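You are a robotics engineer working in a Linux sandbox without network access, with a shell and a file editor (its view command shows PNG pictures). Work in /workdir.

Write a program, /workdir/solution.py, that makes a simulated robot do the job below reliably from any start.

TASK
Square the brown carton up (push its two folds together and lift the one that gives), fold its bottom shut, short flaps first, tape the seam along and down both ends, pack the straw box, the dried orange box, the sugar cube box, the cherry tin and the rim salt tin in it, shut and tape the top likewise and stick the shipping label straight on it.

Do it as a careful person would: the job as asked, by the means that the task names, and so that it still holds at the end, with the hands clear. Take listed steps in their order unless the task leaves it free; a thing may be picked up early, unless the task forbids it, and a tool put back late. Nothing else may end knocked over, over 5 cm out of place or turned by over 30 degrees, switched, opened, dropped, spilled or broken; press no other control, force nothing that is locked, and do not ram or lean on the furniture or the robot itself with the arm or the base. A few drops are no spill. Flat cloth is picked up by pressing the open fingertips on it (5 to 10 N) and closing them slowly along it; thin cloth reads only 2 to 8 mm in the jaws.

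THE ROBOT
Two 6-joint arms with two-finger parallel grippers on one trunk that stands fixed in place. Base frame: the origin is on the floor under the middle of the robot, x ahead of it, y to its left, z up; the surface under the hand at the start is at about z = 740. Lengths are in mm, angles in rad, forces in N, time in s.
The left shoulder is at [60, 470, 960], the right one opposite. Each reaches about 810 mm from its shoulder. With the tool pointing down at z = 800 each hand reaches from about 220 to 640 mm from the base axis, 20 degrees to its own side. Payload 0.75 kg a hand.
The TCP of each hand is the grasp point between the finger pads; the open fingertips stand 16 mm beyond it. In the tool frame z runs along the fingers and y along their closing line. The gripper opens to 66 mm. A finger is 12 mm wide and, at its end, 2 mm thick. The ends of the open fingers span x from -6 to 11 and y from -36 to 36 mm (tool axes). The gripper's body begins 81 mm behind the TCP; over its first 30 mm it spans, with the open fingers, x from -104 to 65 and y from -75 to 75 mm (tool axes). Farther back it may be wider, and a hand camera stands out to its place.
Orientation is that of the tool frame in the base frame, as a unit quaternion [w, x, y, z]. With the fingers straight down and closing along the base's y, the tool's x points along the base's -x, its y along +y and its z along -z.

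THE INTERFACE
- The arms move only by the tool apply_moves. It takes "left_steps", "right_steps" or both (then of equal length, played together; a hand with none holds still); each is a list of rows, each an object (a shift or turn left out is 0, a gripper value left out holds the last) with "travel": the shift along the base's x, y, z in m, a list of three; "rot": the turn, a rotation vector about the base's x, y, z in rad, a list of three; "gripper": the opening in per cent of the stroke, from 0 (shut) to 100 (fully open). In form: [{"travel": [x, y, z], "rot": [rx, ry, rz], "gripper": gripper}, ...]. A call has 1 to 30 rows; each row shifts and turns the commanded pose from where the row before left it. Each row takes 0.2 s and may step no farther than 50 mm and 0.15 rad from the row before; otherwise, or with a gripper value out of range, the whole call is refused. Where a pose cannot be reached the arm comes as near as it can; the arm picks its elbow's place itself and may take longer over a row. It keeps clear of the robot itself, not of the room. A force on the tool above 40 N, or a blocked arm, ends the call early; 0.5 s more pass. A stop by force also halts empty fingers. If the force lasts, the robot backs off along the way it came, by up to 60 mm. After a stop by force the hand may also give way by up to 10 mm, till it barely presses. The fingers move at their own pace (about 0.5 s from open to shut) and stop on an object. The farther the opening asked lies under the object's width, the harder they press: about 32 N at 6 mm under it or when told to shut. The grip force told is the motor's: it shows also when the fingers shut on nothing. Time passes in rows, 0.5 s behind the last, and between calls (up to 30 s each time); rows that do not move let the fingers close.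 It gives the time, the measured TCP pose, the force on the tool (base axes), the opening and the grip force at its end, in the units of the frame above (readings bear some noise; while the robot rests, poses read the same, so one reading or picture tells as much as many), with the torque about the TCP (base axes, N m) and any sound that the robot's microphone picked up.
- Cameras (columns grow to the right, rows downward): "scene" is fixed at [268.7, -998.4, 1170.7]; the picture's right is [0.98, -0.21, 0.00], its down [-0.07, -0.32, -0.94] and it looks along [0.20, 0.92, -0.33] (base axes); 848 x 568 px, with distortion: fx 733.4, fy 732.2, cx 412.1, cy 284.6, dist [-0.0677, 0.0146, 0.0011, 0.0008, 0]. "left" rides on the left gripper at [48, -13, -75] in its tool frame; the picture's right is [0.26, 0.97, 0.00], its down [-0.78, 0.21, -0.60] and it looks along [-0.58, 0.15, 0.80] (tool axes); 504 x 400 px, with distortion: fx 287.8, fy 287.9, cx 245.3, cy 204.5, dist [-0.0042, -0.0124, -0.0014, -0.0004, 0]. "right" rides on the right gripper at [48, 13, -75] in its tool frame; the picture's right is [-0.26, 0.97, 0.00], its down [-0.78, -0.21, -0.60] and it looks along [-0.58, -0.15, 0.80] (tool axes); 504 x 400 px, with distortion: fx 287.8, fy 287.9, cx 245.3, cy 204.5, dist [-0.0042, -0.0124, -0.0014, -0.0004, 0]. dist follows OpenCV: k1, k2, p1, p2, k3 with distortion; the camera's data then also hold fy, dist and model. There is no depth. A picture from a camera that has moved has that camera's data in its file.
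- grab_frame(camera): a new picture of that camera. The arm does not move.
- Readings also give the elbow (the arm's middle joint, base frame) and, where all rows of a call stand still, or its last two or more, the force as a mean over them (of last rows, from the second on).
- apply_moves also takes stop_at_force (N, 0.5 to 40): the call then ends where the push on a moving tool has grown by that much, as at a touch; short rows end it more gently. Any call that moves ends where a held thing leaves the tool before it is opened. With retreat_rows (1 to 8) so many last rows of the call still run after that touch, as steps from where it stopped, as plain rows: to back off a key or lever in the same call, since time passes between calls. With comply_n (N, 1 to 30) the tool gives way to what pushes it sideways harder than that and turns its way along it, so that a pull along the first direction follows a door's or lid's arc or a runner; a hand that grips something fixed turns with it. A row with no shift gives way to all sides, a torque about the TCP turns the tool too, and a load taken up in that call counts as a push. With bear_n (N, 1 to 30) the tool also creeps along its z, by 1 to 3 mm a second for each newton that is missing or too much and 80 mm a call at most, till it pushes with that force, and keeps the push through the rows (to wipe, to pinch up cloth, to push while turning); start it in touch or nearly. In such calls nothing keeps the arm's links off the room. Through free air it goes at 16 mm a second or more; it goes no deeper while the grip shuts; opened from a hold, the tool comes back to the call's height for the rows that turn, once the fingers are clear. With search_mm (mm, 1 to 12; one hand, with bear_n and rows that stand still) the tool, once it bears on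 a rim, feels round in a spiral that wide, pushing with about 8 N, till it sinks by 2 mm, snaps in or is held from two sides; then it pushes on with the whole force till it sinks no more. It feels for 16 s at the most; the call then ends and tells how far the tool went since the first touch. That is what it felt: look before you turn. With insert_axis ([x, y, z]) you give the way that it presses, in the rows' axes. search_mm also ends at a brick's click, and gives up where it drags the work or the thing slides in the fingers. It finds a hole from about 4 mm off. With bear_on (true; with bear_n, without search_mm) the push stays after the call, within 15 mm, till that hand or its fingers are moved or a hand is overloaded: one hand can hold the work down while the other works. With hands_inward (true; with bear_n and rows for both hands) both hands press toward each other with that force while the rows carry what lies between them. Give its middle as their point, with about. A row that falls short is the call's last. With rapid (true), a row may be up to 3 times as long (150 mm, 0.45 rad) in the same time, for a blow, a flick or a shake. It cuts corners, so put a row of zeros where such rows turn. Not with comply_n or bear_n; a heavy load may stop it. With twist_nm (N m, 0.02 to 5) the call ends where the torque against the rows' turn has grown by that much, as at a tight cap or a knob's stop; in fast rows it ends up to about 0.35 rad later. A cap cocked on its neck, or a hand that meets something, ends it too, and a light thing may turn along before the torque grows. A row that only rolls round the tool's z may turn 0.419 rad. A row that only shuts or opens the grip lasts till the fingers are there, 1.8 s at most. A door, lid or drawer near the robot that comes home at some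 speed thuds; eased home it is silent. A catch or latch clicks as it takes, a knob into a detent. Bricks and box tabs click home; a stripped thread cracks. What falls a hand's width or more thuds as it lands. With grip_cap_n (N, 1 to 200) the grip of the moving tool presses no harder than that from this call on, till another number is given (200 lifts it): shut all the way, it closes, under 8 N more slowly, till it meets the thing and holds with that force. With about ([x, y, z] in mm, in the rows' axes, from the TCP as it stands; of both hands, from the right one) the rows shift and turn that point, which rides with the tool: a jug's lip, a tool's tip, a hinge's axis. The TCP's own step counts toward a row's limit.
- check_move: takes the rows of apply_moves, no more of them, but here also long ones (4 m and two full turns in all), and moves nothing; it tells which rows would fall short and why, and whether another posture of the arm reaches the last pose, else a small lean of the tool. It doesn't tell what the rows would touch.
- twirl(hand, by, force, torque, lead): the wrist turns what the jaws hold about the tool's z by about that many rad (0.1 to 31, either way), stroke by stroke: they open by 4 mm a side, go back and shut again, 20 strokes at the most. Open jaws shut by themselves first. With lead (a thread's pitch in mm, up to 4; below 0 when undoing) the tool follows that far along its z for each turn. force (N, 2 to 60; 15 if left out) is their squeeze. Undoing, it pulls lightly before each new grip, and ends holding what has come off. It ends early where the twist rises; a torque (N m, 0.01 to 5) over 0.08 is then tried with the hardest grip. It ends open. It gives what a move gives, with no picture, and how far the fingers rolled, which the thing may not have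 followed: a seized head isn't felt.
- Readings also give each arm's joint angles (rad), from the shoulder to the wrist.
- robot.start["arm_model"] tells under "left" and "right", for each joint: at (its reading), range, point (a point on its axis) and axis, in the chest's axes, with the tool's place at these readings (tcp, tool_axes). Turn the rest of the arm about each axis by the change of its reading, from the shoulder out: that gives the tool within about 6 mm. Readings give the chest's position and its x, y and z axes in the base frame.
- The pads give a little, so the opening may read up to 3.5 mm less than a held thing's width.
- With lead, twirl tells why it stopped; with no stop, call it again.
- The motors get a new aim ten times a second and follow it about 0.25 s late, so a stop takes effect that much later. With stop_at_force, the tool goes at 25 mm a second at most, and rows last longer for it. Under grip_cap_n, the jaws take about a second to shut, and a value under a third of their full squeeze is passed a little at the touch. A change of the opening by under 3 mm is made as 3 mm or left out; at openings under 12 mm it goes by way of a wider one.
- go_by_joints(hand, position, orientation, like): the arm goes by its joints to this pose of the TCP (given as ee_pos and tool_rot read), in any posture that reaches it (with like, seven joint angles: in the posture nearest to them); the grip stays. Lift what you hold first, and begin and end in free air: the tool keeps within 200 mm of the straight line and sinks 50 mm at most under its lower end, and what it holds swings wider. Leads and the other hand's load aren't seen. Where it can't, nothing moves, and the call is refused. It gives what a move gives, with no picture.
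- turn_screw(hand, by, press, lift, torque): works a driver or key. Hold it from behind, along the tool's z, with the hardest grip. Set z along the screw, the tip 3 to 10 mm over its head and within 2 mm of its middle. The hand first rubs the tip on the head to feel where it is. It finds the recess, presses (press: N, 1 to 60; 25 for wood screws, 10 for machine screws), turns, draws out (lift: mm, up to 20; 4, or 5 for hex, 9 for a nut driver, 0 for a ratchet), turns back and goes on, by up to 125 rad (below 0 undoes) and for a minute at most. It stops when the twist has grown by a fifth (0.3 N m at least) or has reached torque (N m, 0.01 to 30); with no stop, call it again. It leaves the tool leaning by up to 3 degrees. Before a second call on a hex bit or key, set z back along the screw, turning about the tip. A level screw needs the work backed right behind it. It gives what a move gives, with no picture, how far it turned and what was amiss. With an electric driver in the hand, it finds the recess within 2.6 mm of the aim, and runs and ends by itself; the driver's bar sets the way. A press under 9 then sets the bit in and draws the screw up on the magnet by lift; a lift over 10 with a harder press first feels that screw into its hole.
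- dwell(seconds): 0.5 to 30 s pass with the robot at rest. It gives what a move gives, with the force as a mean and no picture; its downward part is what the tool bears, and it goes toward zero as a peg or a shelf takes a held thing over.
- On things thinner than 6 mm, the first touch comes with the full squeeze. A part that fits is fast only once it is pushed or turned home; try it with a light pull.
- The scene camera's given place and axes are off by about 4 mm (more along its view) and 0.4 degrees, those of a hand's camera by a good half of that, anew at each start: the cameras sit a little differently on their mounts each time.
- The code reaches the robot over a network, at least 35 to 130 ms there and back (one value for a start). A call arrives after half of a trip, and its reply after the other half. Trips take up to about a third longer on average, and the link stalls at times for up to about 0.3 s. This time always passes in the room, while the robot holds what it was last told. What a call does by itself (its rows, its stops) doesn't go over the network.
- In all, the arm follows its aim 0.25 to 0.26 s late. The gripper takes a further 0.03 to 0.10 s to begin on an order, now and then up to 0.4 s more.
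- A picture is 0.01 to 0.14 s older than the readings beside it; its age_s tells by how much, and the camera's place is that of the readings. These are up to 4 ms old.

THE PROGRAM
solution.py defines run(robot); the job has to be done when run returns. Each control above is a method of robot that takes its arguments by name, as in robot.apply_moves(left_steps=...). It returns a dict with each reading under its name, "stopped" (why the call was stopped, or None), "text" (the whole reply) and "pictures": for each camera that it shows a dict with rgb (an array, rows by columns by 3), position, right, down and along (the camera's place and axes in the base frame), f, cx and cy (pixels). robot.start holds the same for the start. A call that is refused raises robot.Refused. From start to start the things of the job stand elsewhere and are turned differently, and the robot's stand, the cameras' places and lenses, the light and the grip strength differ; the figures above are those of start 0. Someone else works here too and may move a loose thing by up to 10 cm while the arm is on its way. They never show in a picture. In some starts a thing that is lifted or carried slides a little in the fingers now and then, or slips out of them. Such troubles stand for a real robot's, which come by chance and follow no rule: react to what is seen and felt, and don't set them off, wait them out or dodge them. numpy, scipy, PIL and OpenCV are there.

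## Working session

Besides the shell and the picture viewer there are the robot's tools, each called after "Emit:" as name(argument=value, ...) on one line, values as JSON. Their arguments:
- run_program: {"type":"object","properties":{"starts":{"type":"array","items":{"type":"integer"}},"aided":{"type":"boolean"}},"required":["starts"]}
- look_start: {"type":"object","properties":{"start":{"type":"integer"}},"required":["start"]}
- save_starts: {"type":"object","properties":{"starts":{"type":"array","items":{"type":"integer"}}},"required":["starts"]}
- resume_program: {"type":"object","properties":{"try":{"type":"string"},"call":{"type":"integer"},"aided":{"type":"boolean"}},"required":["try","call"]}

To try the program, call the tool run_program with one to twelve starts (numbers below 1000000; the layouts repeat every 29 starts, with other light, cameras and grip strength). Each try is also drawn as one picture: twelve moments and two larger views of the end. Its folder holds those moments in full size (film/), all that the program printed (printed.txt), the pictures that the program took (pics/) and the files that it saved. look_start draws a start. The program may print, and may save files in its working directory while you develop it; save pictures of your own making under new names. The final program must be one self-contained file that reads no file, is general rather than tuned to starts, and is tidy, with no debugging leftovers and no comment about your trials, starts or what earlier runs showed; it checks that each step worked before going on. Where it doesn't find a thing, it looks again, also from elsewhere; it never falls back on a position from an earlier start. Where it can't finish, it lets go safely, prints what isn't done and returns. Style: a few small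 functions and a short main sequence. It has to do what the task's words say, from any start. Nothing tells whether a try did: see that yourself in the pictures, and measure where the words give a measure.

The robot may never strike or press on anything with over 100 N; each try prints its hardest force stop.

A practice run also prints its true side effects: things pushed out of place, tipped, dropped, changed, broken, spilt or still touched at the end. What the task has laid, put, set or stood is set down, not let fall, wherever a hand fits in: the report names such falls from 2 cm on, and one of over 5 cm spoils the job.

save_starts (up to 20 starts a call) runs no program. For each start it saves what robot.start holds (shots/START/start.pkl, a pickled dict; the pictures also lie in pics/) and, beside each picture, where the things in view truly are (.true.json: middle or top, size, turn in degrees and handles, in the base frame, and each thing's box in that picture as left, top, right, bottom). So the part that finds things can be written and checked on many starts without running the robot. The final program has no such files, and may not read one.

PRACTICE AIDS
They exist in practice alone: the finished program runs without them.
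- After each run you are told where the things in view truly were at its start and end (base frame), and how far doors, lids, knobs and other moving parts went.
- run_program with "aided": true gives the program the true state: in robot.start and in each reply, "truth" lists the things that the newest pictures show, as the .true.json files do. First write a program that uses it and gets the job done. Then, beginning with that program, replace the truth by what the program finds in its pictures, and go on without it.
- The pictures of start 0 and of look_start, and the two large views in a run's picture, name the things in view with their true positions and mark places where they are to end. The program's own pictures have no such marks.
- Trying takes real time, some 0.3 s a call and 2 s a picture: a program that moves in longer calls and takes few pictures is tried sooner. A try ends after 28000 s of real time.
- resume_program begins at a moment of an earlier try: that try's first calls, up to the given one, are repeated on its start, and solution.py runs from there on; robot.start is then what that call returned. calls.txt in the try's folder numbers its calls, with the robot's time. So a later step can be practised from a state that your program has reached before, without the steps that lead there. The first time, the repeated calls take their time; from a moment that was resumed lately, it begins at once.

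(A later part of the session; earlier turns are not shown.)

```bash
cd /workdir && cat core.py | sed -n 1,470p
```

```text
import cv2
import numpy as np
from scipy.ndimage import map_coordinates
from scipy.optimize import least_squares
from scipy.spatial.transform import Rotation

X, Y, Z = np.eye(3)
TABLE = 740.0


class Failed(Exception):
    """A step that could not be done."""


def persist(tries, step, recover):
    """Do a step; each time that it fails, recover and begin it again."""
    for attempt in range(tries - 1):
        try:
            return step(attempt)
        except Failed as trouble:
            print(f"Trying again, as {trouble}.")
            recover()
    return step(tries - 1)


# ---------------------------------------------------------------- geometry

def vec(*values):
    return np.array(values, float)


def unit(v):
    return np.asarray(v, float) / np.linalg.norm(v)


def rot(vector):
    return cv2.Rodrigues(np.asarray(vector, float))[0]


def turn(axis, degrees):
    return rot(unit(axis) * np.radians(degrees))


def rotvec(matrix):
    return Rotation.from_matrix(matrix).as_rotvec()


def cos(degrees):
    return np.cos(np.radians(degrees))


def sin(degrees):
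    return np.sin(np.radians(degrees))


def level(degrees):
    return vec(cos(degrees), sin(degrees), 0)


def bearing(v):
    return np.degrees(np.arctan2(v[1], v[0]))


def pose(position=(0, 0, 0), axes=np.eye(3)):
    m = np.eye(4)
    m[:3, :3], m[:3, 3] = axes, position
    return m


def inverse(m):
    return pose(-m[:3, :3].T @ m[:3, 3], m[:3, :3].T)


def apply(m, points):
    return np.asarray(points, float) @ m[:3, :3].T + m[:3, 3]


def shifted(m, by):
    return pose(m[:3, 3] + by, m[:3, :3])


def axes_from(z, x=None, y=None):
    """Axes with the given z and with x (or y) as near as may be to the one given."""
    z = unit(z)
    y = unit(np.cross(z, x)) if x is not None else unit(y - z * (z @ y))
    return np.column_stack([np.cross(y, z), y, z])


def between(a, b, t):
    return pose(a[:3, 3] + (b[:3, 3] - a[:3, 3]) * t, rot(rotvec(b[:3, :3] @ a[:3, :3].T) * t) @ a[:3, :3])


def gap(a, b):
    """Distance (mm) and angle (rad) between two poses."""
    return np.linalg.norm(a[:3, 3] - b[:3, 3]), np.linalg.norm(rotvec(b[:3, :3] @ a[:3, :3].T))


# ---------------------------------------------------------------- the arms

UPPER_ARM, FOREARM, HAND, CRANK = 305.94, 300.0, 199.7, 0.1974
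LOW = vec(-3.054, -1.815, 0.035, -3.054, -1.833, -3.054)
HIGH = vec(3.054, 1.27, 3.107, 3.054, 2.199, 3.054)      # the shoulder needs less margin, as it is aimed above its sag
SOFTNESS = vec(0.33, 0.33, 0.25, 0.7, 0.4, 3.0)     # of the joints, in degrees per N m
STROKE = 66.0


class Arm:
    """Kinematics of one arm, the errors of its readings and what it was last told."""

    def __init__(self, name, side):
        self.name, self.side = name, side
        self.shoulder = vec(60, 470 * side, 960)
        self.camera = pose((48, -13 * side, -75), axes_from((-0.577, 0.154 * side, 0.802), x=(0.257 * side, 0.966, 0)))
        self.offset = np.zeros(6)       # true joint angles less the read ones
        self.mount = np.zeros(6)        # the camera's true place on the hand less the given one
        self.tip = np.zeros(3)          # the fingers' true place on the hand less the given one
        self.bias = np.zeros(6)         # learned part of how far the joints trail everywhere
        self.trim = np.zeros(6)         # and in the present posture
        self.slack = np.zeros(6)        # which way each joint last moved, -1 to 1
        self.load = np.zeros(6)         # the force that the tool is to exert, and the moment about its TCP
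        self.adrift = False             # whether its command is known only roughly
        self.read = self.q = self.aim = None

    def chain(self, q):
        """Tool pose, and a point on and the direction of each joint's axis."""
        base = rot(-self.side * q[0] * Z)
        elbow = self.shoulder + base @ rot(Y * (q[1] + CRANK)) @ Z * UPPER_ARM
        fore = base @ rot(Y * (q[1] + q[2]))
        wrist = elbow + fore[:, 2] * FOREARM
        rolled = fore @ rot(-self.side * q[3] * Z)
        tool = rolled @ rot(Y * q[4]) @ rot(-self.side * q[5] * Z)
        points = np.array([self.shoulder, self.shoulder, elbow, wrist, wrist, wrist])
        axes = np.array([-self.side * Z, base[:, 1], base[:, 1],
                         -self.side * fore[:, 2], rolled[:, 1], -self.side * tool[:, 2]])
        return pose(wrist + tool[:, 2] * HAND, tool), points, axes

    def nominal(self, q):
        return self.chain(q)[0]

    def forward(self, q):
        return self.nominal(q) @ pose(self.tip)

    def solutions(self, tool, margin=0.08):
        """The elbow-up joint angles that give this tool pose, within the joints' ranges."""
        w = apply(tool, -self.tip - Z * HAND) - self.shoulder
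        d = np.linalg.norm(w)
        if not 120 < d < UPPER_ARM + FOREARM - 3:
            return []
        heading, slope = np.arctan2(w[1], w[0]), np.arctan2(np.hypot(w[0], w[1]), w[2])
        upper = slope - np.arccos((UPPER_ARM ** 2 + d * d - FOREARM ** 2) / (2 * UPPER_ARM * d)) - CRANK
        fore = slope + np.arccos((FOREARM ** 2 + d * d - UPPER_ARM ** 2) / (2 * FOREARM * d))
        m = (rot(heading * Z) @ rot(fore * Y)).T @ tool[:3, :3]
        found = []
        for s in (1, -1):
            q = vec(-self.side * heading, upper, fore - upper, -self.side * np.arctan2(s * m[1, 2], s * m[0, 2]),
                    s * np.arccos(np.clip(m[2, 2], -1, 1)), -self.side * np.arctan2(s * m[2, 1], -s * m[2, 0]))
            if (q - self.offset > LOW + margin).all() and (q - self.offset < HIGH - margin).all():
                found.append(q)
        return found

    def solve(self, tool, near=None):
        """The joint angles nearest to the given ones, or else those with the wrist bent the usual way."""
        found = self.solutions(tool)
        if not found:
            raise Failed(f"the {self.name} arm cannot reach {np.round(tool[:3, 3])}")
        return found[0] if near is None else min(found, key=lambda q: np.abs(q - near).sum())

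    def weight_torques(self, q):
        """Torque (N m) of the arm's own weight about the shoulder and the elbow."""
        tool, (shoulder, _, elbow, wrist, _, _), axes = self.chain(q)
        ahead = np.cross(axes[1], Z) * 9.81e-3
        hand, fore = wrist + tool[:3, 2] * 75, (elbow + wrist) / 2
        return (ahead @ (0.56 * (elbow - shoulder) + 0.75 * (fore - shoulder) + hand - shoulder),
                ahead @ (0.75 * (fore - elbow) + hand - elbow))

    def true_joints(self, read):
        return read + self.offset + vec(0, np.radians(0.025) * (self.weight_torques(read)[0] - 6), 0, 0, 0, 0)

    def aim_for(self, q, slack):
        """The pose to command so that, after sag, friction and load, the joints truly stand at q."""
        shoulder, elbow = self.weight_torques(q)
        tool, points, axes = self.chain(q)
        wrist = axes @ np.cross(Z, tool[:3, 2])
        sag = vec(0, -0.18 * shoulder, -0.08 * elbow, -0.55 * wrist[3], -0.35 * wrist[4], 0)
        friction = vec(0.2, 0.44 + 0.08 * abs(shoulder), 0.45, 0.17, 0.21, 0.24)
        strain = SOFTNESS * (np.c_[np.cross(axes, tool[:3, 3] - points), axes] @ self.load) / 1000
        lead = np.radians(sag + friction * slack + strain) + self.bias + self.trim
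        return self.nominal(2 * q - self.true_joints(q) + lead)

    @property
    def goal(self):
        """Where the tool is meant to be."""
        return self.forward(self.q)

    @property
    def tool(self):
        """Where the tool truly is."""
        return self.forward(self.true_joints(self.read))


class Rig:
    """Both arms and the cameras, in true coordinates."""

    def __init__(self, robot):
        self.robot = robot
        self.left, self.right = self.arms = Arm("left", 1), Arm("right", -1)
        self.tones, self.heard = {}, ""
        self.take(robot.start)
        for arm in self.arms:
            self.jump(arm, parked(arm))

    def take(self, reply):
        if "left_ee_pos" in reply:
            self.reply = reply
            for arm in self.arms:
                arm.read = np.delete(reply[arm.name + "_joint angles"], 2).astype(float)
        return reply

    def call(self, control, **arguments):
        reply = getattr(self.robot, control)(**arguments)
        self.heard += "".join(line for line in reply["text"].splitlines() if line.startswith("heard"))
        return self.take(reply)

    def drive(self, arms, control, **arguments):
        """A call that moves these arms, and has to run to its end. A stop resets the commands of both."""
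        try:
            reply = self.call(control, **arguments)
            trouble = reply["stopped"] or "out of reach" in reply["text"] and "out of reach"
            arms = self.arms if reply["stopped"] else arms
        except self.robot.Refused as refusal:
            trouble = refusal
        if trouble:
            for arm in arms:
                self.resync(arm)
            raise Failed(f"a move was cut short ({trouble})")

    def jump(self, arm, q):
        """Go far by the robot's own planner, which also makes its command known."""
        arm.q, arm.slack, arm.trim = q, np.sign(q - arm.read), np.zeros(6)
        arm.aim, arm.adrift = arm.aim_for(q, arm.slack), False
        self.drive([arm], "go_by_joints", hand=arm.name, position=arm.aim[:3, 3].tolist(), like=np.insert(q, 2, 0).tolist(),
                   orientation=np.roll(Rotation.from_matrix(arm.aim[:3, :3]).as_quat(), 1).tolist())

    def resync(self, arm):
        arm.q, arm.slack, arm.trim, arm.load = arm.true_joints(arm.read), np.zeros(6), np.zeros(6), np.zeros(6)
        arm.aim, arm.adrift = arm.aim_for(arm.q, arm.slack), True

    def width(self, arm):
        return self.reply[arm.name + "_grip_width"]

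    def force(self, arm):
        return np.array(self.reply[arm.name + "_force"], float)

    def look(self, arm=None):
        """A new picture from a hand's camera, or from the scene's."""
        name = arm.name if arm else "scene"
        view = View(self.call("grab_frame", camera=name)["pictures"][name], arm)
        self.tones.setdefault(name, view.balance(self.tones.get(name)))
        return view

    def play(self, tracks, grips=None, loads=None, **options):
        """Run through lists of joint angles, one row each, easing into the loads."""
        count = max(len(track) for track in tracks.values())
        for first in range(0, count, 30):
            steps = {}
            for arm, track in tracks.items():
                rows = steps[arm.name + "_steps"] = []
                for i in range(first, min(first + 30, count)):
                    q = track[min(i, len(track) - 1)]
                    arm.slack = np.clip(arm.slack + (q - arm.q) / 0.004, -1, 1)
                    arm.trim = arm.trim * np.exp(-np.abs(q - arm.q) / 0.1)
                    if loads and arm in loads:
                        arm.load = arm.load + (np.pad(loads[arm], (0, 6 - len(loads[arm]))) - arm.load) / (count - i)
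                    aim = arm.aim_for(q, arm.slack)
                    distance, angle = gap(arm.aim, aim)
                    aim = between(arm.aim, aim, min(1, 49.5 / max(distance, 1), 0.149 / max(angle, 0.01)))
                    rows.append({"travel": ((aim[:3, 3] - arm.aim[:3, 3]) / 1000).tolist(),
                                 "rot": rotvec(aim[:3, :3] @ arm.aim[:3, :3].T).tolist()})
                    if grips and arm in grips:
                        rows[-1]["gripper"] = float(np.clip(100 * grips[arm] / STROKE, 0, 100))
                    arm.q, arm.aim = q, aim
            self.drive(tracks, "apply_moves", **steps, **options)

    def move(self, ways, speed=120, grips=None, **options):
        """Move the tools in straight lines through their lists of poses, in step with each other."""
        tracks = {arm: [arm.q] for arm in ways}
        for poses in zip(*ways.values()):
            starts = [arm.forward(tracks[arm][-1]) for arm in ways]
            longest = max(max(d, 330 * a) for d, a in map(gap, starts, poses))
            count = max(1, int(np.ceil(longest / (0.2 * speed))))
            for arm, start, end in zip(ways, starts, poses):
                for i in range(count):
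                    tracks[arm].append(arm.solve(between(start, end, (i + 1) / count), tracks[arm][-1]))
        self.play({arm: track[1:] for arm, track in tracks.items()}, grips, **options)

    def go(self, arm, *poses, grip=None, **options):
        self.move({arm: poses}, grips=None if grip is None else {arm: grip}, **options)

    def swing(self, targets, grips=None, speed=190):
        """Move to the given joint angles through joint space."""
        tracks = {}
        for arm, q in targets.items():
            if arm.adrift or q[4] * arm.q[4] < 0.03:
                self.jump(arm, q)
            fine = [arm.forward(arm.q + (q - arm.q) * t) for t in np.linspace(0, 1, 13)]
            longest = 12 * max(max(d, 330 * a) for d, a in map(gap, fine, fine[1:]))
            count = int(max(longest, 200 * np.abs(q - arm.q).max()) / (0.2 * speed)) + 1
            tracks[arm] = [arm.q + (q - arm.q) * (i + 1) / count for i in range(count)]
        self.play(tracks, grips)

    def grip(self, arm, width, **options):
        try:
            self.play({arm: [arm.q]}, {arm: width}, **options)
        except Failed:
            if abs(self.width(arm) - width) > 5:
                raise

    def bear(self, loads, rows=4):
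        """Where the tools stand, come to exert these forces."""
        self.play({arm: [arm.q] * rows for arm in loads}, loads=loads)

    def settle(self, *arms, within=1.2):
        """In free air, take out what the joints still trail."""
        for _ in range(3):
            late = [arm for arm in arms if gap(arm.tool, arm.goal)[0] > within]
            if not late:
                return
            for arm in late:
                error = arm.q - arm.true_joints(arm.read)
                off = np.abs(error) > 0.0015
                arm.bias = arm.bias + 0.1 * error
                arm.trim = arm.trim + off * np.where(error * arm.slack > 0, 0.8, 0.4) * error
                arm.slack = np.where(off, np.sign(error), arm.slack)
            self.play({arm: [arm.q] for arm in late})


# ---------------------------------------------------------------- pictures

CARD_WARMTH = 0.35      # log(red / blue) of the carton, above the table's


class View:
    """A picture, with the true place of the camera that took it."""

    def __init__(self, picture, arm=None):
        self.rgb, self.arm = picture["rgb"], arm
        self.matrix = np.array([[picture["f"], 0, picture["cx"]], [0, picture["fy"], picture["cy"]], [0, 0, 1]])
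        self.dist = np.array(picture["dist"], float)
        self.pose = pose(picture["position"], axes_from(picture["along"], x=picture["right"]))
        if arm:
            self.read = arm.read
            self.on_hand = inverse(arm.nominal(arm.read)) @ self.pose
            self.place()
        smooth = cv2.GaussianBlur(self.rgb.astype(np.float32), (0, 0), 0.7) + 4
        red, green, blue = np.log(smooth).transpose(2, 0, 1)
        self.warm, self.green, self.bright = red - blue, green - (red + blue) / 2, smooth.max(2)

    def place(self):
        """Work out a hand camera's true pose from what is known of its arm's errors."""
        arm = self.arm
        self.mounted = pose(self.on_hand[:3, 3] + arm.mount[:3], rot(arm.mount[3:]) @ self.on_hand[:3, :3])
        self.tool = arm.forward(arm.true_joints(self.read))
        self.pose = self.tool @ self.mounted

    def balance(self, tone=None):
        """Make the colours relative to the table's; without a guess at its tone, find it beside the carton's."""
        grid = np.stack(np.meshgrid(np.arange(280, 660, 5.0), np.arange(-480, 520, 5.0), [TABLE]), -1).reshape(-1, 3)
        warm, green, bright = (self.sample(image, grid) for image in (self.warm, self.green, self.bright))
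        lit = (bright > 60) & (np.abs(green) < 0.13)
        if tone is None:
            levels = np.arange(-0.2, 1.0, 0.01)
            table, card = ((np.abs(warm[lit, None] - levels - d) < 0.05).sum(0) for d in (0, CARD_WARMTH))
            tone = vec(levels[np.argmax(table * (card + 0.1 * lit.sum()))], 0.02)
        table = lit & (np.abs(warm - tone[0]) < 0.09)
        if table.sum() > 150:
            tone = vec(np.median(warm[table]), np.median(green[table]))
        self.warm, self.green = self.warm - tone[0], self.green - tone[1]
        return tone

    def cardboard(self):
        """How much each pixel looks like the carton, and how much like the table."""
        plain = ramp(np.abs(self.green - 0.01), 0.17, 0.1)
        warm = ramp(self.warm, 0.02, CARD_WARMTH - 0.02)
        return (warm * plain * ramp(self.warm, 0.72, 0.58) * ramp(self.bright, 28, 42),
                (1 - warm) * ramp(self.bright, 45, 60))

    def tinted(self, warm, green):
        """How much each pixel has this colour, and how much another one."""
        share = (self.warm * warm + self.green * green) / (warm ** 2 + green ** 2)
        astray = np.abs(self.warm * green - self.green * warm) / (warm ** 2 + green ** 2)
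        inside = ramp(share, 0.25, 0.65) * ramp(astray / np.maximum(share, 0.5), 0.5, 0.3) * ramp(self.bright, 18, 30)
        return inside, (1 - inside) * ramp(self.bright, 45, 60)

    def project(self, points, camera=None):
        camera = self.pose if camera is None else camera
        c = (np.asarray(points, float) - camera[:3, 3]) @ camera[:3, :3]
        depth = np.maximum(c[..., 2], 5)
        x, y = c[..., 0] / depth, c[..., 1] / depth
        k1, k2, p1, p2, k3 = self.dist
        r2 = np.minimum(x * x + y * y, 1.6)
        scale = 1 + r2 * (k1 + r2 * (k2 + r2 * k3))
        u = x * scale + 2 * p1 * x * y + p2 * (r2 + 2 * x * x)
        v = y * scale + p1 * (r2 + 2 * y * y) + 2 * p2 * x * y
        return np.stack([u, v], -1) * self.matrix[[0, 1], [0, 1]] + self.matrix[:2, 2]

    def sample(self, image, points, outside=0):
        uv = self.project(points)
        return map_coordinates(image, [uv[..., 1], uv[..., 0]], order=1, cval=outside)

    def on_level(self, pixels, z):
        flat = cv2.undistortPoints(np.asarray(pixels, float).reshape(-1, 1, 2), self.matrix, self.dist).reshape(-1, 2)
        rays = np.c_[flat, np.ones(len(flat))] @ self.pose[:3, :3].T
        return self.pose[:3, 3] + rays * ((z - self.pose[2, 3]) / rays[:, 2:])


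# ---------------------------------------------------------------- fitting shapes to pictures

CUBE = np.array([[i, j, k] for i in (-0.5, 0.5) for j in (-0.5, 0.5) for k in (-0.5, 0.5)])


def block(centre, size, axes=np.eye(3)):
    return np.asarray(centre, float) + (CUBE * size) @ axes.T


def drum(centre, diameter, height):
    ring = np.linspace(0, 360, 32, endpoint=False)
    return centre + np.array([(cos(a) * diameter / 2, sin(a) * diameter / 2, z * height) for a in ring for z in (-0.5, 0.5)])


def ramp(image, low, high):
    return np.clip((image - low) / (high - low), 0, 1)


def hulls(view, parts, camera=None):
    """The picture of convex parts: their corners' pixels, the order round each, and the mask of all."""
    pixels = view.project(parts, camera)
    rings = [cv2.convexHull(p.astype(np.float32), returnPoints=False)[:, 0] for p in pixels]
    mask = np.zeros(view.bright.shape, np.uint8)
    for p, ring in zip(pixels, rings):
        cv2.fillConvexPoly(mask, np.round(p[ring] * 8).astype(np.int32), 1, shift=3)
    return pixels, rings, cv2.morphologyEx(mask, cv2.MORPH_CLOSE, np.ones((5, 5), np.uint8))


def spots(parts, marks):
    """Points on edges, each given as part, corner, next corner and share of the way."""
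    part, first, second = marks[:, :3].astype(int).T
    return parts[part, first] * (1 - marks[:, 3:]) + parts[part, second] * marks[:, 3:]


def outline(view, parts, camera=None, spacing=6):
    """Marks along the parts' common outline, with their pixels and outward normals."""
    pixels, rings, mask = hulls(view, parts, camera)
    marks, normals = [(0, 0, 0, 0)], [(0, 0)]
    for part, (p, ring) in enumerate(zip(pixels, rings)):
        for i, j in zip(ring, np.roll(ring, -1)):
            edge = p[j] - p[i]
            length = np.linalg.norm(edge)
            if 0.5 * spacing < length < 2000:
                normal = vec(edge[1], -edge[0]) / length
                count = max(1, int(length / spacing))
                marks += [(part, i, j, (k + 0.5) / count) for k in range(count)]
                normals += [normal * np.sign(normal @ (p[i] - p.mean(0)))] * count
    marks, normals = np.array(marks, float)[1:], np.array(normals, float)[1:]
    at = view.project(spots(parts, marks), camera)
    beyond = at + 2 * normals
    keep = map_coordinates(mask, [beyond[:, 1], beyond[:, 0]], order=0, cval=1) == 0
    return marks[keep], at[keep], normals[keep]


def find_steps(inside, outside, at, normals, reach):
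```

```bash
cd /workdir && cat tr.sh t26.py | head -60; sed -n 172,178p runs/108_start125/calls.txt | cut -c1-250; sed -n 474,482p runs/108_start125/calls.txt | cut -c1-250; sed -n 639,648p runs/108_start125/calls.txt | cut -c1-250; ls runs/108_start125 | head -40; ls runs/108_start125/film
```

```text
#!/bin/bash
# tr.sh run_start [before] [max lines] [width]
grep -B${2:-5} "^Trying\|^Stopped" runs/$1/log.txt | grep -v "^Trying\|^--" | sed 's/the commanded pose is now the measured one//; s/(the readings are from after the stop)//; s/approached as far as the arm can//; s/front \[/[/; s/\.0\([],]\)/\1/g' | cut -c1-${4:-200} | head -${3:-40}
import pickle,sys,numpy as np
np.set_printoptions(precision=2,suppress=True,linewidth=200)
r,a,b,arm=sys.argv[1],int(sys.argv[2]),int(sys.argv[3]),int(sys.argv[4])
calls=[l.split() for l in open(f'runs/{r}/calls.txt') if l.split()[0].isdigit()]
f=open(f'runs/{r}/load.pkl','rb')
for c in calls:
    if c[3]=='apply_moves':
        d=pickle.load(f)
        if a<=int(c[0])<=b: print(c[0],'q',d[arm][1],'err deg',np.degrees(d[arm][2]-d[arm][1]),d[arm][4])
    if int(c[0])>b: break
172 346.1 s apply_moves
173 347.3 s apply_moves
174 348.1 s apply_moves
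175 349.0 s apply_moves
176 349.8 s apply_moves
177 350.8 s apply_moves
178 351.8 s apply_moves
474 872.1 s apply_moves
475 873.3 s apply_moves
476 874.1 s apply_moves
477 874.9 s apply_moves
478 875.6 s apply_moves
479 879.5 s apply_moves
480 888.0 s dwell
481 890.5 s apply_moves
482 894.7 s apply_moves
639 1147.6 s apply_moves
640 1148.4 s apply_moves
641 1149.2 s apply_moves
642 1150.2 s apply_moves
643 1151.7 s apply_moves
644 1153.0 s apply_moves
645 1154.3 s apply_moves
646 1157.8 s apply_moves
647 1161.4 s go_by_joints
648 1162.2 s apply_moves
calls.txt
film
film.png
load.pkl
log.txt
marks.pkl
p_004_left.pkl
p_004_left.png
p_007_right.pkl
p_007_right.png
p_010_left.pkl
p_010_left.png
p_012_left.pkl
p_012_left.png
p_014_left.pkl
p_014_left.png
p_016_left.pkl
p_016_left.png
p_019_left.pkl
p_019_left.png
p_021_left.pkl
p_021_left.png
p_023_left.pkl
p_023_left.png
p_025_left.pkl
p_025_left.png
p_028_right.pkl
p_028_right.png
p_030_right.pkl
p_030_right.png
p_032_right.pkl
p_032_right.png
p_034_right.pkl
p_034_right.png
p_037_right.pkl
p_037_right.png
p_039_right.pkl
p_039_right.png
p_041_right.pkl
p_041_right.png
00_0s.png
01_42s.png
02_91s.png
03_143s.png
04_203s.png
05_300s.png
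06_474s.png
07_650s.png
08_846s.png
09_995s.png
10_1169s.png
11_1355s.png
```

```bash
cd /workdir && sed -n 118,200p runs/108_start133/log.txt | cut -c1-230 | grep -v "^  tape"
```

```text
#299 to [148  60  55] beta 49 roller 158 72 across -3 psi 48 F -11 -6 e [-0. -1.  6.] #299  =
#300 to [148   9  55] beta 49 roller 160 26 across -3 psi 48 F -10 -9 e [-0. -0. -0.] #300  =
#301 to [136   9  55] beta 49 roller 131 26 across 1 psi 49 F 17 -2 e [-13.  -2.  -2.] #301  =
#302 to [136   9  55] beta 48 roller 132 26 across 2 psi 49 F 16 -2 e [-13.  -2.  -2.] #302  =
#303 to [148   9  55] beta 49 roller 159 22 across -1 psi 48 F -12 -9 e [-1.  2.  5.] #303  =
#304 to [148  27  55] beta 48 roller 160 44 across 2 psi 48 F 12 -1 e [1. 1. 1.] #304  =
#306 to [136  27  55] beta 49 roller 133 42 across -2 psi 49 F 2 -10 e [-14.  -4.   1.] #306  =
  #307 >> ['heard: snap, rip']
#307 to [136  60  55] beta 48 roller 130 67 across -0 psi 49 F 5 1 e [-12.  -3.   7.] #307  =
#308 to [148  60  55] beta 49 roller 159 72 across -2 psi 48 F -11 -5 e [0. 1. 6.] #308  =
#309 to [148   9  55] beta 49 roller 159 22 across -3 psi 48 F -12 -8 e [0. 1. 5.] #309  =
  #313 >> ['heard: rip']
#313 to [136   9  55] beta 48 roller 131 27 across 4 psi 49 F 19 -2 e [-12.  -3.  -3.] #313  front [337.0, -51.0, 876.0] -23.0 90 in [370.0, 30.0, 921.0] -23.0 kB=90 fB=90 lB=90 lw=87.9 rB=90
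#314 to [136   9  55] beta 48 roller 132 28 across 4 psi 49 F 18 -2 e [-13.  -3.  -3.] #314  front [337.0, -51.0, 876.0] -23.0 90 in [370.0, 29.0, 921.0] -23.0 kB=90 fB=90 lB=90 lw=87.9 rB=90
#315 to [148   9  55] beta 47 roller 161 25 across 4 psi 47 F -13 -8 e [-0.  1.  3.] #315  =
#316 to [148  27  55] beta 47 roller 161 49 across 6 psi 47 F 12 -2 e [ 1.  1. -2.] #316  =
  #320 >> ['heard: rip']
#320 to [136  27  55] beta 47 roller 132 46 across 7 psi 48 F 11 -5 e [-15.  -3.  -1.] #320  front [337.0, -50.0, 876.0] -23.0 90 in [370.0, 30.0, 921.0] -23.0 kB=90 fB=90 lB=90 lw=87.9 rB=90
#321 to [136  60  55] beta 46 roller 135 73 across 11 psi 47 F 7 2 e [-15.  -2.   6.] #321  =
#322 to [156 -35  38] beta 47 roller 177 -25 across 9 psi 29 F -9 -14 e [-3.  2.  5.] #322  =
  #323 >> ['stopped in row 3 (right hand): the force on the tool passed its limit at 40 N (the readings are from after the stop); the commanded pose is now the measured one']
  #324 >> ['heard: snap']
#328 back gun [546.0, -241.0, 937.0] -9.0 62 788.0 grip at [-67.3 -15.7 -14.2] beta 48.8 w 21.8 F 19.9 e [-0.  1. 10.] [ 0.17  1.84 -2.6 ] 
#329 nose down gun [566.0, -243.0, 838.0] -9.0 30 736.0 grip at [-69.6 -15.5 -12.8] beta 42.4 w 21.8 F 20.1 e [0. 2. 4.] [-0.13  0.92 -2.41] 
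#331 lying gun [536.0, -240.0, 770.0] -9.0 1 739.0 grip at [-67.  -15.1  -2.7] beta 12.0 w 21.8 F 12.4 e [-0.  0. -2.] [-0.19  0.65 -2.29] 
#333 let go gun [535.0, -240.0, 769.0] -9.0 0 740.0 grip at [-63.9 -13.4 139.3] beta 11.7 w 46.0 F 0.0 e [ 2.  3. -3.] [-0.13  1.03 -2.38] 
#336 tape g seen true [535.0, -240.0, 769.0] -9.0 tilt 0 STALE est [ 533.9 -241.2   -8.7] score 0.88 m 1.00
Trying again, as a move was cut short (stopped in row 3 (right hand): the force on the tool passed its limit at 40 N (the readings are from after the stop); the commanded pose is now the measured one).
#346 located [375.4  24.8 877. ] 68.4 sq 91.7 [90 90 90 90] m 0.77 | #346  front [343.0, -53.0, 876.0] -22.0 90 in [375.0, 28.0, 921.0] -22.0 kB=90 fB=90 fT=2 lB=90 lw=87.9 rB=90 rw=87.9
#367 located [376.1  25.  877. ] 67.8 sq 91.2 [90 90 90 90] m 0.73 | #367  front [343.0, -53.0, 876.0] -22.0 90 in [375.0, 28.0, 921.0] -22.0 kB=90 fB=90 fT=2 lB=90 lw=87.9 rB=90
#369 tape g seen true [535.0, -240.0, 769.0] -9.0 tilt 0 STALE est [ 533.9 -241.5   -8.6] score 0.89 m 0.97
#376 gripped gun [535.0, -242.0, 769.0] -8.0 0 740.0 grip at [-51.5 -14.3  -2.1] beta 12.1 w 21.8 F 11.8 e [0. 1. 0.] [-0.18  0.67 -2.33] 
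#378 tight gun [565.0, -248.0, 835.0] -9.0 29 735.0 grip at [-55.4 -15.7  -8.5] beta 40.7 w 21.8 F 20.1 e [-1. -2. -3.] [-0.12  0.94 -2.46] 
#379 lifted gun [550.0, -245.0, 941.0] -8.0 64 790.0 grip at [-52.5 -14.6 -11.6] beta 50.4 w 21.8 F 19.7 e [ 1. -0.  3.] [ 0.17  1.89 -2.61] 
#381 hanging gun [418.0, -428.0, 1026.0] 57.0 100 870.0 grip at [-52.5 -20.5  -5.3] beta 50.3 w 21.8 F 19.7 e [ 2. -2. -2.] [ 0.93  1.23 -1.56] 
in hand (array([-53.68, -17.91,  -4.55,  -0.41,  49.24]), np.float64(0.6237623762376238))
== mark gun2 at call 382
#385 to [-152   55   11] beta 51 roller -158 49 across -6 psi 12 F 10 -11 e [-1.  0.  4.] #385  front [343.0, -53.0, 876.0] -22.0 90 in [375.0, 28.0, 921.0] -22.0 kB=90 fB=90 lB=90 lw=87.9 rB=90
#386 to [-148   55   11] beta 50 roller -150 57 across -2 psi 11 F -11 0 e [ 0. -1. -4.] #386  =
#387 to [-148   55   11] beta 50 roller -150 57 across -2 psi 11 F -9 0 e [ 1. -1. -4.] #387  =
#389 to [-136   55   11] beta 51 roller -142 55 across -7 psi 13 F -13 1 e [ 5. -3. -1.] #389  =
#390 to [-136    9   15] beta 50 roller -141 10 across -6 psi 18 F -10 -1 e [ 7. -2. -3.] #390  =
#391 to [-102  -15   24] beta 50 roller -105 -11 across -5 psi 24 F -5 4 e [-0. -3. -3.] #391  =
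again (array([-54.49, -16.64,  -4.61,  -0.63,  49.65]), np.float64(0.5339805825242718))
#393 to [-102  -15   24] beta 50 roller -106 -13 across -4 psi 24 F 3 -11 e [ 1. -1. -2.] #393  =
  #394 >> ['heard: rip']
#394 to [-102  -12   24] beta 50 roller -104 -10 across -4 psi 24 F -2 16 e [ 2. -3. -2.] #394  =
  #395 >> ['heard: rip']
#395 to [-60 -12  26] beta 50 roller -69 -11 across -2 psi 27 F -3 9 e [-1. -0. -2.] #395  =
  #401 >> ['heard: rip, rip, rip, rip']
#401 to [118 -12  53] beta 50 roller 105 -12 across 0 psi 56 F -10 -3 e [ 1.  0. -7.] #401  =
#402 to [148 -12  55] beta 50 roller 147 -10 across -0 psi 53 F -12 -10 e [2. 1. 3.] #402  =
#403 to [148 -12  55] beta 50 roller 147 -10 across -0 psi 53 F -12 -9 e [2. 1. 3.] #403  =
#404 to [148   9  55] beta 50 roller 146 17 across -1 psi 54 F 14 -2 e [ 3. -0. -5.] #404  =
#408 to [136   9  55] beta 49 roller 130 22 across 3 psi 51 F 13 -3 e [-8. -2. -2.] #408  =
#409 to [136   9  55] beta 49 roller 131 22 across 2 psi 51 F 13 -1 e [-8. -1. -2.] #409  =
#410 to [148   9  55] beta 50 roller 153 21 across -1 psi 50 F -2 -3 e [-1.  1.  1.] #410  =
#411 to [148  27  55] beta 50 roller 154 40 across -0 psi 50 F 2 -1 e [1. 1. 1.] #411  =
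#415 to [136  27  55] beta 49 roller 131 40 across 1 psi 51 F 13 -3 e [-8. -2. -3.] #415  =
#416 to [136  60  55] beta 49 roller 131 70 across 1 psi 50 F 4 1 e [-9. -2.  3.] #416  =
#417 to [148  60  55] beta 49 roller 154 71 across 1 psi 49 F -8 -4 e [-0. -0.  3.] #417  =
#418 to [148   9  55] beta 49 roller 157 30 across -1 psi 49 F 0 -9 e [ 2. -0. -5.] #418  =
  #422 >> ['heard: rip']
#422 to [136   9  55] beta 49 roller 131 23 across 2 psi 49 F 10 -6 e [-11.  -2.   0.] #422  =
#423 to [136   9  55] beta 49 roller 131 22 across 2 psi 49 F 9 -6 e [-12.  -2.   1.] #423  =
#424 to [148   9  55] beta 49 roller 156 20 across 0 psi 49 F -11 -8 e [-1.  1.  5.] #424  =
#425 to [148  27  55] beta 49 roller 160 44 across 1 psi 47 F 2 -0 e [-0.  1.  2.] #425  =
#427 to [136  27  55] beta 49 roller 131 45 across 1 psi 49 F 12 -4 e [-12.  -3.  -5.] #427  =
  #428 >> ['heard: rip']
#428 to [136  60  55] beta 49 roller 131 70 across 2 psi 49 F 6 1 e [-11.  -2.   4.] #428  =
#429 to [156 -35  38] beta 50 roller 170 -25 across -0 psi 31 F -9 -12 e [-1.  1.  2.] #429  =
  #430 >> ['heard: snap', 'stopped in row 3 (right hand): the force on the tool passed its limit at 40 N (the readings are from after the stop); the commanded pose is now the measured one']
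#435 back gun [538.0, -239.0, 934.0] -9.0 64 783.0 grip at [-61.  -15.5 -10.7] beta 50.5 w 21.8 F 19.4 e [-1.  1.  4.] [ 0.17  1.83 -2.59] 
#436 nose down gun [561.0, -242.0, 838.0] -9.0 30 736.0 grip at [-63.8 -15.1  -7.5] beta 42.1 w 21.8 F 20.0 e [2. 3. 5.] [-0.13  0.92 -2.42] 
#438 lying gun [530.0, -239.0, 769.0] -9.0 0 740.0 grip at [-60.1 -15.4  -0.8] beta 11.8 w 21.8 F 11.8 e [ 0.  0. -1.] [-0.19  0.66 -2.3 ] 
#440 let go gun [530.0, -239.0, 769.0] -9.0 0 740.0 grip at [-60.1 -13.2 141.6] beta 12.1 w 46.0 F 0.0 e [ 1.  2. -1.] [-0.13  1.02 -2.39] 
#443 tape g seen true [530.0, -239.0, 769.0] -9.0 tilt 0 STALE est [ 528.3 -240.1   -8.4] score 0.87 m 0.97
Trying again, as a move was cut short (stopped in row 3 (right hand): the force on the tool passed its limit at 40 N (the readings are from after the stop); the commanded pose is now the measured one).
#453 located [375.5  24.7 877. ] 68.3 sq 91.7 [90 90 90 90] m 0.72 | #453  front [343.0, -53.0, 876.0] -22.0 90 in [375.0, 28.0, 921.0] -22.0 kB=90 fB=90 fT=2 lB=90 lw=87.9 rB=90 rw=87.9
```

```bash
cd /workdir; grep -c "rips True" runs/108_*/log.txt; grep -c "rips False" runs/108_*/log.txt
```

```text
runs/108_start106/log.txt:2
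runs/108_start107/log.txt:3
runs/108_start109/log.txt:2
runs/108_start110/log.txt:2
runs/108_start111/log.txt:2
runs/108_start113/log.txt:2
runs/108_start115/log.txt:2
runs/108_start122/log.txt:3
runs/108_start125/log.txt:1
runs/108_start128/log.txt:2
runs/108_start129/log.txt:2
runs/108_start133/log.txt:3
runs/108_start106/log.txt:0
runs/108_start107/log.txt:0
runs/108_start109/log.txt:0
runs/108_start110/log.txt:0
runs/108_start111/log.txt:0
runs/108_start113/log.txt:0
runs/108_start115/log.txt:0
runs/108_start122/log.txt:0
runs/108_start125/log.txt:0
runs/108_start128/log.txt:0
runs/108_start129/log.txt:0
runs/108_start133/log.txt:0
```

```bash
cd /workdir && for s in 106 107 109 110 111 113 115 122 125 128 129 133; do echo "== $s"; grep -E -A1 "heard: .*snap" runs/108_start$s/log.txt | grep -v "^--" | cut -c1-110 | paste - - | sed 's/stopped in row.*//' | cut -c1-170; done
```

```text
== 106
  #314 >> ['heard: snap']	rips True
  #579 >> ['heard: snap, rip']	#579 to [-136    9   15] beta 45 roller -142 12 across -11 psi 16 F -10 -5 e [ 4. -1. -3.] #579  =
  #602 >> ['heard: rip, snap, rip']	#602 to [136  60  55] beta 44 roller 130 61 across 3 psi 53 F 8 0 e [-4. -0.  3.] #602  =
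  #603 >> ['heard: snap']	#603 to [156 -35  38] beta 44 roller 158 -30 across 2 psi 35 F 1 -9 e [-1. -0. -0.] #603  =
== 107
  #302 >> ['heard: snap, rip']	#302 to [-102  -12   24] beta 49 roller -86 -10 across 1 psi 22 F 0 6 e [ 3. -2. -2.] #302  front [361.0, -137
  #336 >> ['heard: snap']	rips True
  #451 >> ['heard: snap']	rips True
  #722 >> ['heard: snap, rip']	#722 to [-136    9   15] beta 50 roller -133 14 across -4 psi 18 F -11 -2 e [ 9. -4. -6.] #722  front [372.0, 
  #747 >> ['heard: snap, rip']	#747 to [148  60  55] beta 51 roller 162 65 across 5 psi 51 F -9 -3 e [-1. -0.  2.] #747  =
  #750 >> ['heard: snap, rip']	#750 to [136   9  55] beta 50 roller 142 16 across 4 psi 51 F 15 -5 e [-11.  -3.   1.] #750  =
  #755 >> ['heard: rip, snap, rip']	#755 to [136  60  55] beta 50 roller 142 68 across 6 psi 50 F 6 1 e [-13.  -3.   1.] #755  =
  #756 >> ['heard: snap']	#756 to [156 -35  38] beta 50 roller 180 -27 across 3 psi 32 F -1 -10 e [-1. -2.  0.] #756  =
== 109
  #294 >> ['heard: snap']	rips True
  #579 >> ['heard: rip, snap, rip']	#579 to [-136    9   15] beta 48 roller -145 14 across -5 psi 16 F -12 -4 e [ 4. -2. -5.] #579  =
  #605 >> ['heard: snap, rip']	#605 to [136  60  55] beta 46 roller 132 62 across 5 psi 51 F 7 1 e [-5. -1.  4.] #605  =
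  #606 >> ['heard: snap']	#606 to [156 -35  38] beta 47 roller 157 -31 across 5 psi 34 F 0 -10 e [ 0. -0. -1.] #606  =
== 110
  #247 >> ['heard: snap']	rips True
  #507 >> ['heard: rip, snap, rip']	#507 to [-136   55   11] beta 41 roller -144 54 across 0 psi 12 F -13 -4 e [ 3. -0.  0.] #507  =
  #508 >> ['heard: snap, rip']	#508 to [-136    9   15] beta 41 roller -144 11 across -2 psi 17 F -13 -4 e [ 3. -1. -2.] #508  =
  #532 >> ['heard: rip, snap, rip']	#532 to [136  60  55] beta 40 roller 127 60 across 7 psi 53 F 8 2 e [-4. -1.  2.] #532  =
  #533 >> ['heard: snap']	#533 to [156 -35  38] beta 40 roller 156 -31 across 5 psi 35 F 1 -10 e [1. 1. 0.] #533  =
== 111
  #260 >> ['heard: snap']	rips True
  #515 >> ['heard: snap, rip']	#515 to [-136    9   15] beta 48 roller -139 13 across -14 psi 16 F -12 -4 e [ 6. -2. -4.] #515  =
  #542 >> ['heard: snap, rip']	#542 to [136  60  55] beta 48 roller 131 61 across 0 psi 52 F 6 2 e [-5. -0.  4.] #542  =
  #543 >> ['heard: snap']	#543 to [156 -35  38] beta 48 roller 163 -28 across -2 psi 34 F 1 -10 e [ 0. -1. -1.] #543  =
== 113
  #249 >> ['heard: snap']	rips True
  #496 >> ['heard: snap, rip']	#496 to [-136    9   15] beta 41 roller -141 12 across -10 psi 16 F -11 -6 e [ 4. -1. -3.] #496  =
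  #521 >> ['heard: rip, snap, rip']	#521 to [136  60  55] beta 41 roller 132 61 across -4 psi 52 F 6 1 e [-5.  0.  2.] #521  =
  #522 >> ['heard: snap']	#522 to [156 -35  38] beta 41 roller 161 -32 across -3 psi 34 F 1 -9 e [ 1. -0.  0.] #522  =
== 115
  #247 >> ['heard: snap']	rips True
  #567 >> ['heard: snap, rip']	#567 to [-136    9   15] beta 44 roller -140 14 across -10 psi 16 F -12 -6 e [ 3. -1. -3.] #567  =
  #592 >> ['heard: rip, snap, rip']	#592 to [136  60  55] beta 47 roller 131 65 across -4 psi 53 F 7 1 e [-4.  1.  3.] #592  =
  #593 >> ['heard: snap']	#593 to [156 -35  38] beta 47 roller 160 -26 across -5 psi 35 F 1 -10 e [ 0.  1. -0.] #593  =
== 122
  #282 >> ['heard: snap']	rips True
  #551 >> ['heard: snap, rip']	#551 to [-102  -12   24] beta 46 roller -98 -10 across 3 psi 23 F 0 6 e [ 2. -1.  0.] #551  front [361.0, -141
  #574 >> ['heard: rip, snap, rip']	#574 to [136  60  55] beta 45 roller 134 64 across 9 psi 52 F 7 1 e [-6. -0.  3.] #574  =
  #575 >> ['heard: snap']	#575 to [156 -35  38] beta 46 roller 165 -29 across 7 psi 34 F 2 -9 e [-2. -0.  1.] #575  =
  #656 >> ['heard: snap, rip']	#656 to [-136    9   15] beta 47 roller -139 16 across -4 psi 16 F -9 -4 e [ 5. -1. -5.] #656  =
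  #679 >> ['heard: snap, rip']	#679 to [136  60  55] beta 47 roller 133 66 across 7 psi 52 F 6 2 e [-6. -1. -1.] #679  =
  #680 >> ['heard: snap']	#680 to [156 -35  38] beta 47 roller 168 -26 across 7 psi 34 F 0 -9 e [ 2.  0. -3.] #680  =
== 125
  #304 >> ['heard: snap']	rips True
  #616 >> ['heard: snap, rip']	#616 to [-136    9   15] beta 44 roller -144 14 across -8 psi 16 F -5 -10 e [ 4. -1. -4.] #616  =
  #646 >> ['heard: snap']	#650 back gun [542.0, -216.0, 928.0] 5.0 65 777.0 grip at [-63.3 -13.2 -13.9] beta 50.6 w 21.8 F 32.1 e [-1.  
== 128
  #284 >> ['heard: snap']	rips True
  #622 >> ['heard: snap, rip']	#622 to [-136    9   15] beta 49 roller -137 15 across -3 psi 15 F -11 -4 e [ 3. -0. -2.] #622  =
  #647 >> ['heard: rip, snap, rip']	#647 to [136  60  55] beta 49 roller 133 60 across 2 psi 52 F 7 1 e [-5. -1.  2.] #647  =
  #648 >> ['heard: snap']	#648 to [156 -35  38] beta 49 roller 163 -31 across 2 psi 33 F -1 -9 e [-1. -0.  0.] #648  =
== 129
  #345 >> ['heard: snap']	rips True
  #611 >> ['heard: snap, rip']	#611 to [-136    9   15] beta 44 roller -142 12 across -2 psi 17 F -12 -4 e [ 4. -0. -3.] #611  =
  #635 >> ['heard: rip, snap, rip']	#635 to [136  60  55] beta 44 roller 133 60 across 3 psi 53 F 7 3 e [-5. -1.  3.] #635  =
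  #636 >> ['heard: snap']	#636 to [156 -35  38] beta 44 roller 163 -31 across 2 psi 35 F 0 -10 e [ 1. -2. -2.] #636  =
== 133
  #307 >> ['heard: snap, rip']	#307 to [136  60  55] beta 48 roller 130 67 across -0 psi 49 F 5 1 e [-12.  -3.   7.] #307  =
  #324 >> ['heard: snap']	#328 back gun [546.0, -241.0, 937.0] -9.0 62 788.0 grip at [-67.3 -15.7 -14.2] beta 48.8 w 21.8 F 19.9 e [-0. 
  #430 >> ['heard: snap', '
  #759 >> ['heard: snap, rip']	#759 to [136   9  55] beta 46 roller 132 27 across 0 psi 51 F 7 -8 e [-3. -1. -3.] #759  =
  #767 >> ['heard: snap, rip']	#767 to [136  60  55] beta 44 roller 135 75 across 9 psi 50 F 6 1 e [-5. -0.  3.] #767  =
  #768 >> ['heard: snap']	#768 to [156 -35  38] beta 44 roller 163 -19 across 9 psi 34 F 0 -10 e [-1.  0. -3.] #768  =
  #874 >> ['heard: snap, rip']	#874 to [136  60  55] beta 49 roller 132 70 across -1 psi 49 F 5 2 e [-10.  -4.   5.] #874  =
  #880 >> ['heard: snap, rip']	#880 to [136   9  55] beta 49 roller 133 24 across 0 psi 49 F 17 -6 e [-10.  -4.  -0.] #880  =
  #888 >> ['heard: snap, rip']	#888 to [136  60  55] beta 49 roller 133 72 across 2 psi 49 F 8 2 e [-10.  -2.   4.] #888  =
  #889 >> ['heard: snap']	#889 to [156 -35  38] beta 49 roller 168 -22 across -2 psi 31 F 1 -9 e [-2. -4. -1.] #889  =
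  #998 >> ['heard: snap, rip']	#998 to [136  60  55] beta 52 roller 130 74 across -11 psi 50 F 7 0 e [-7. -2.  2.] #998  =
  #999 >> ['heard: snap']	#999 to [156 -35  38] beta 52 roller 164 -16 across -10 psi 32 F 1 -10 e [-2. -0. -3.] #999  =
```

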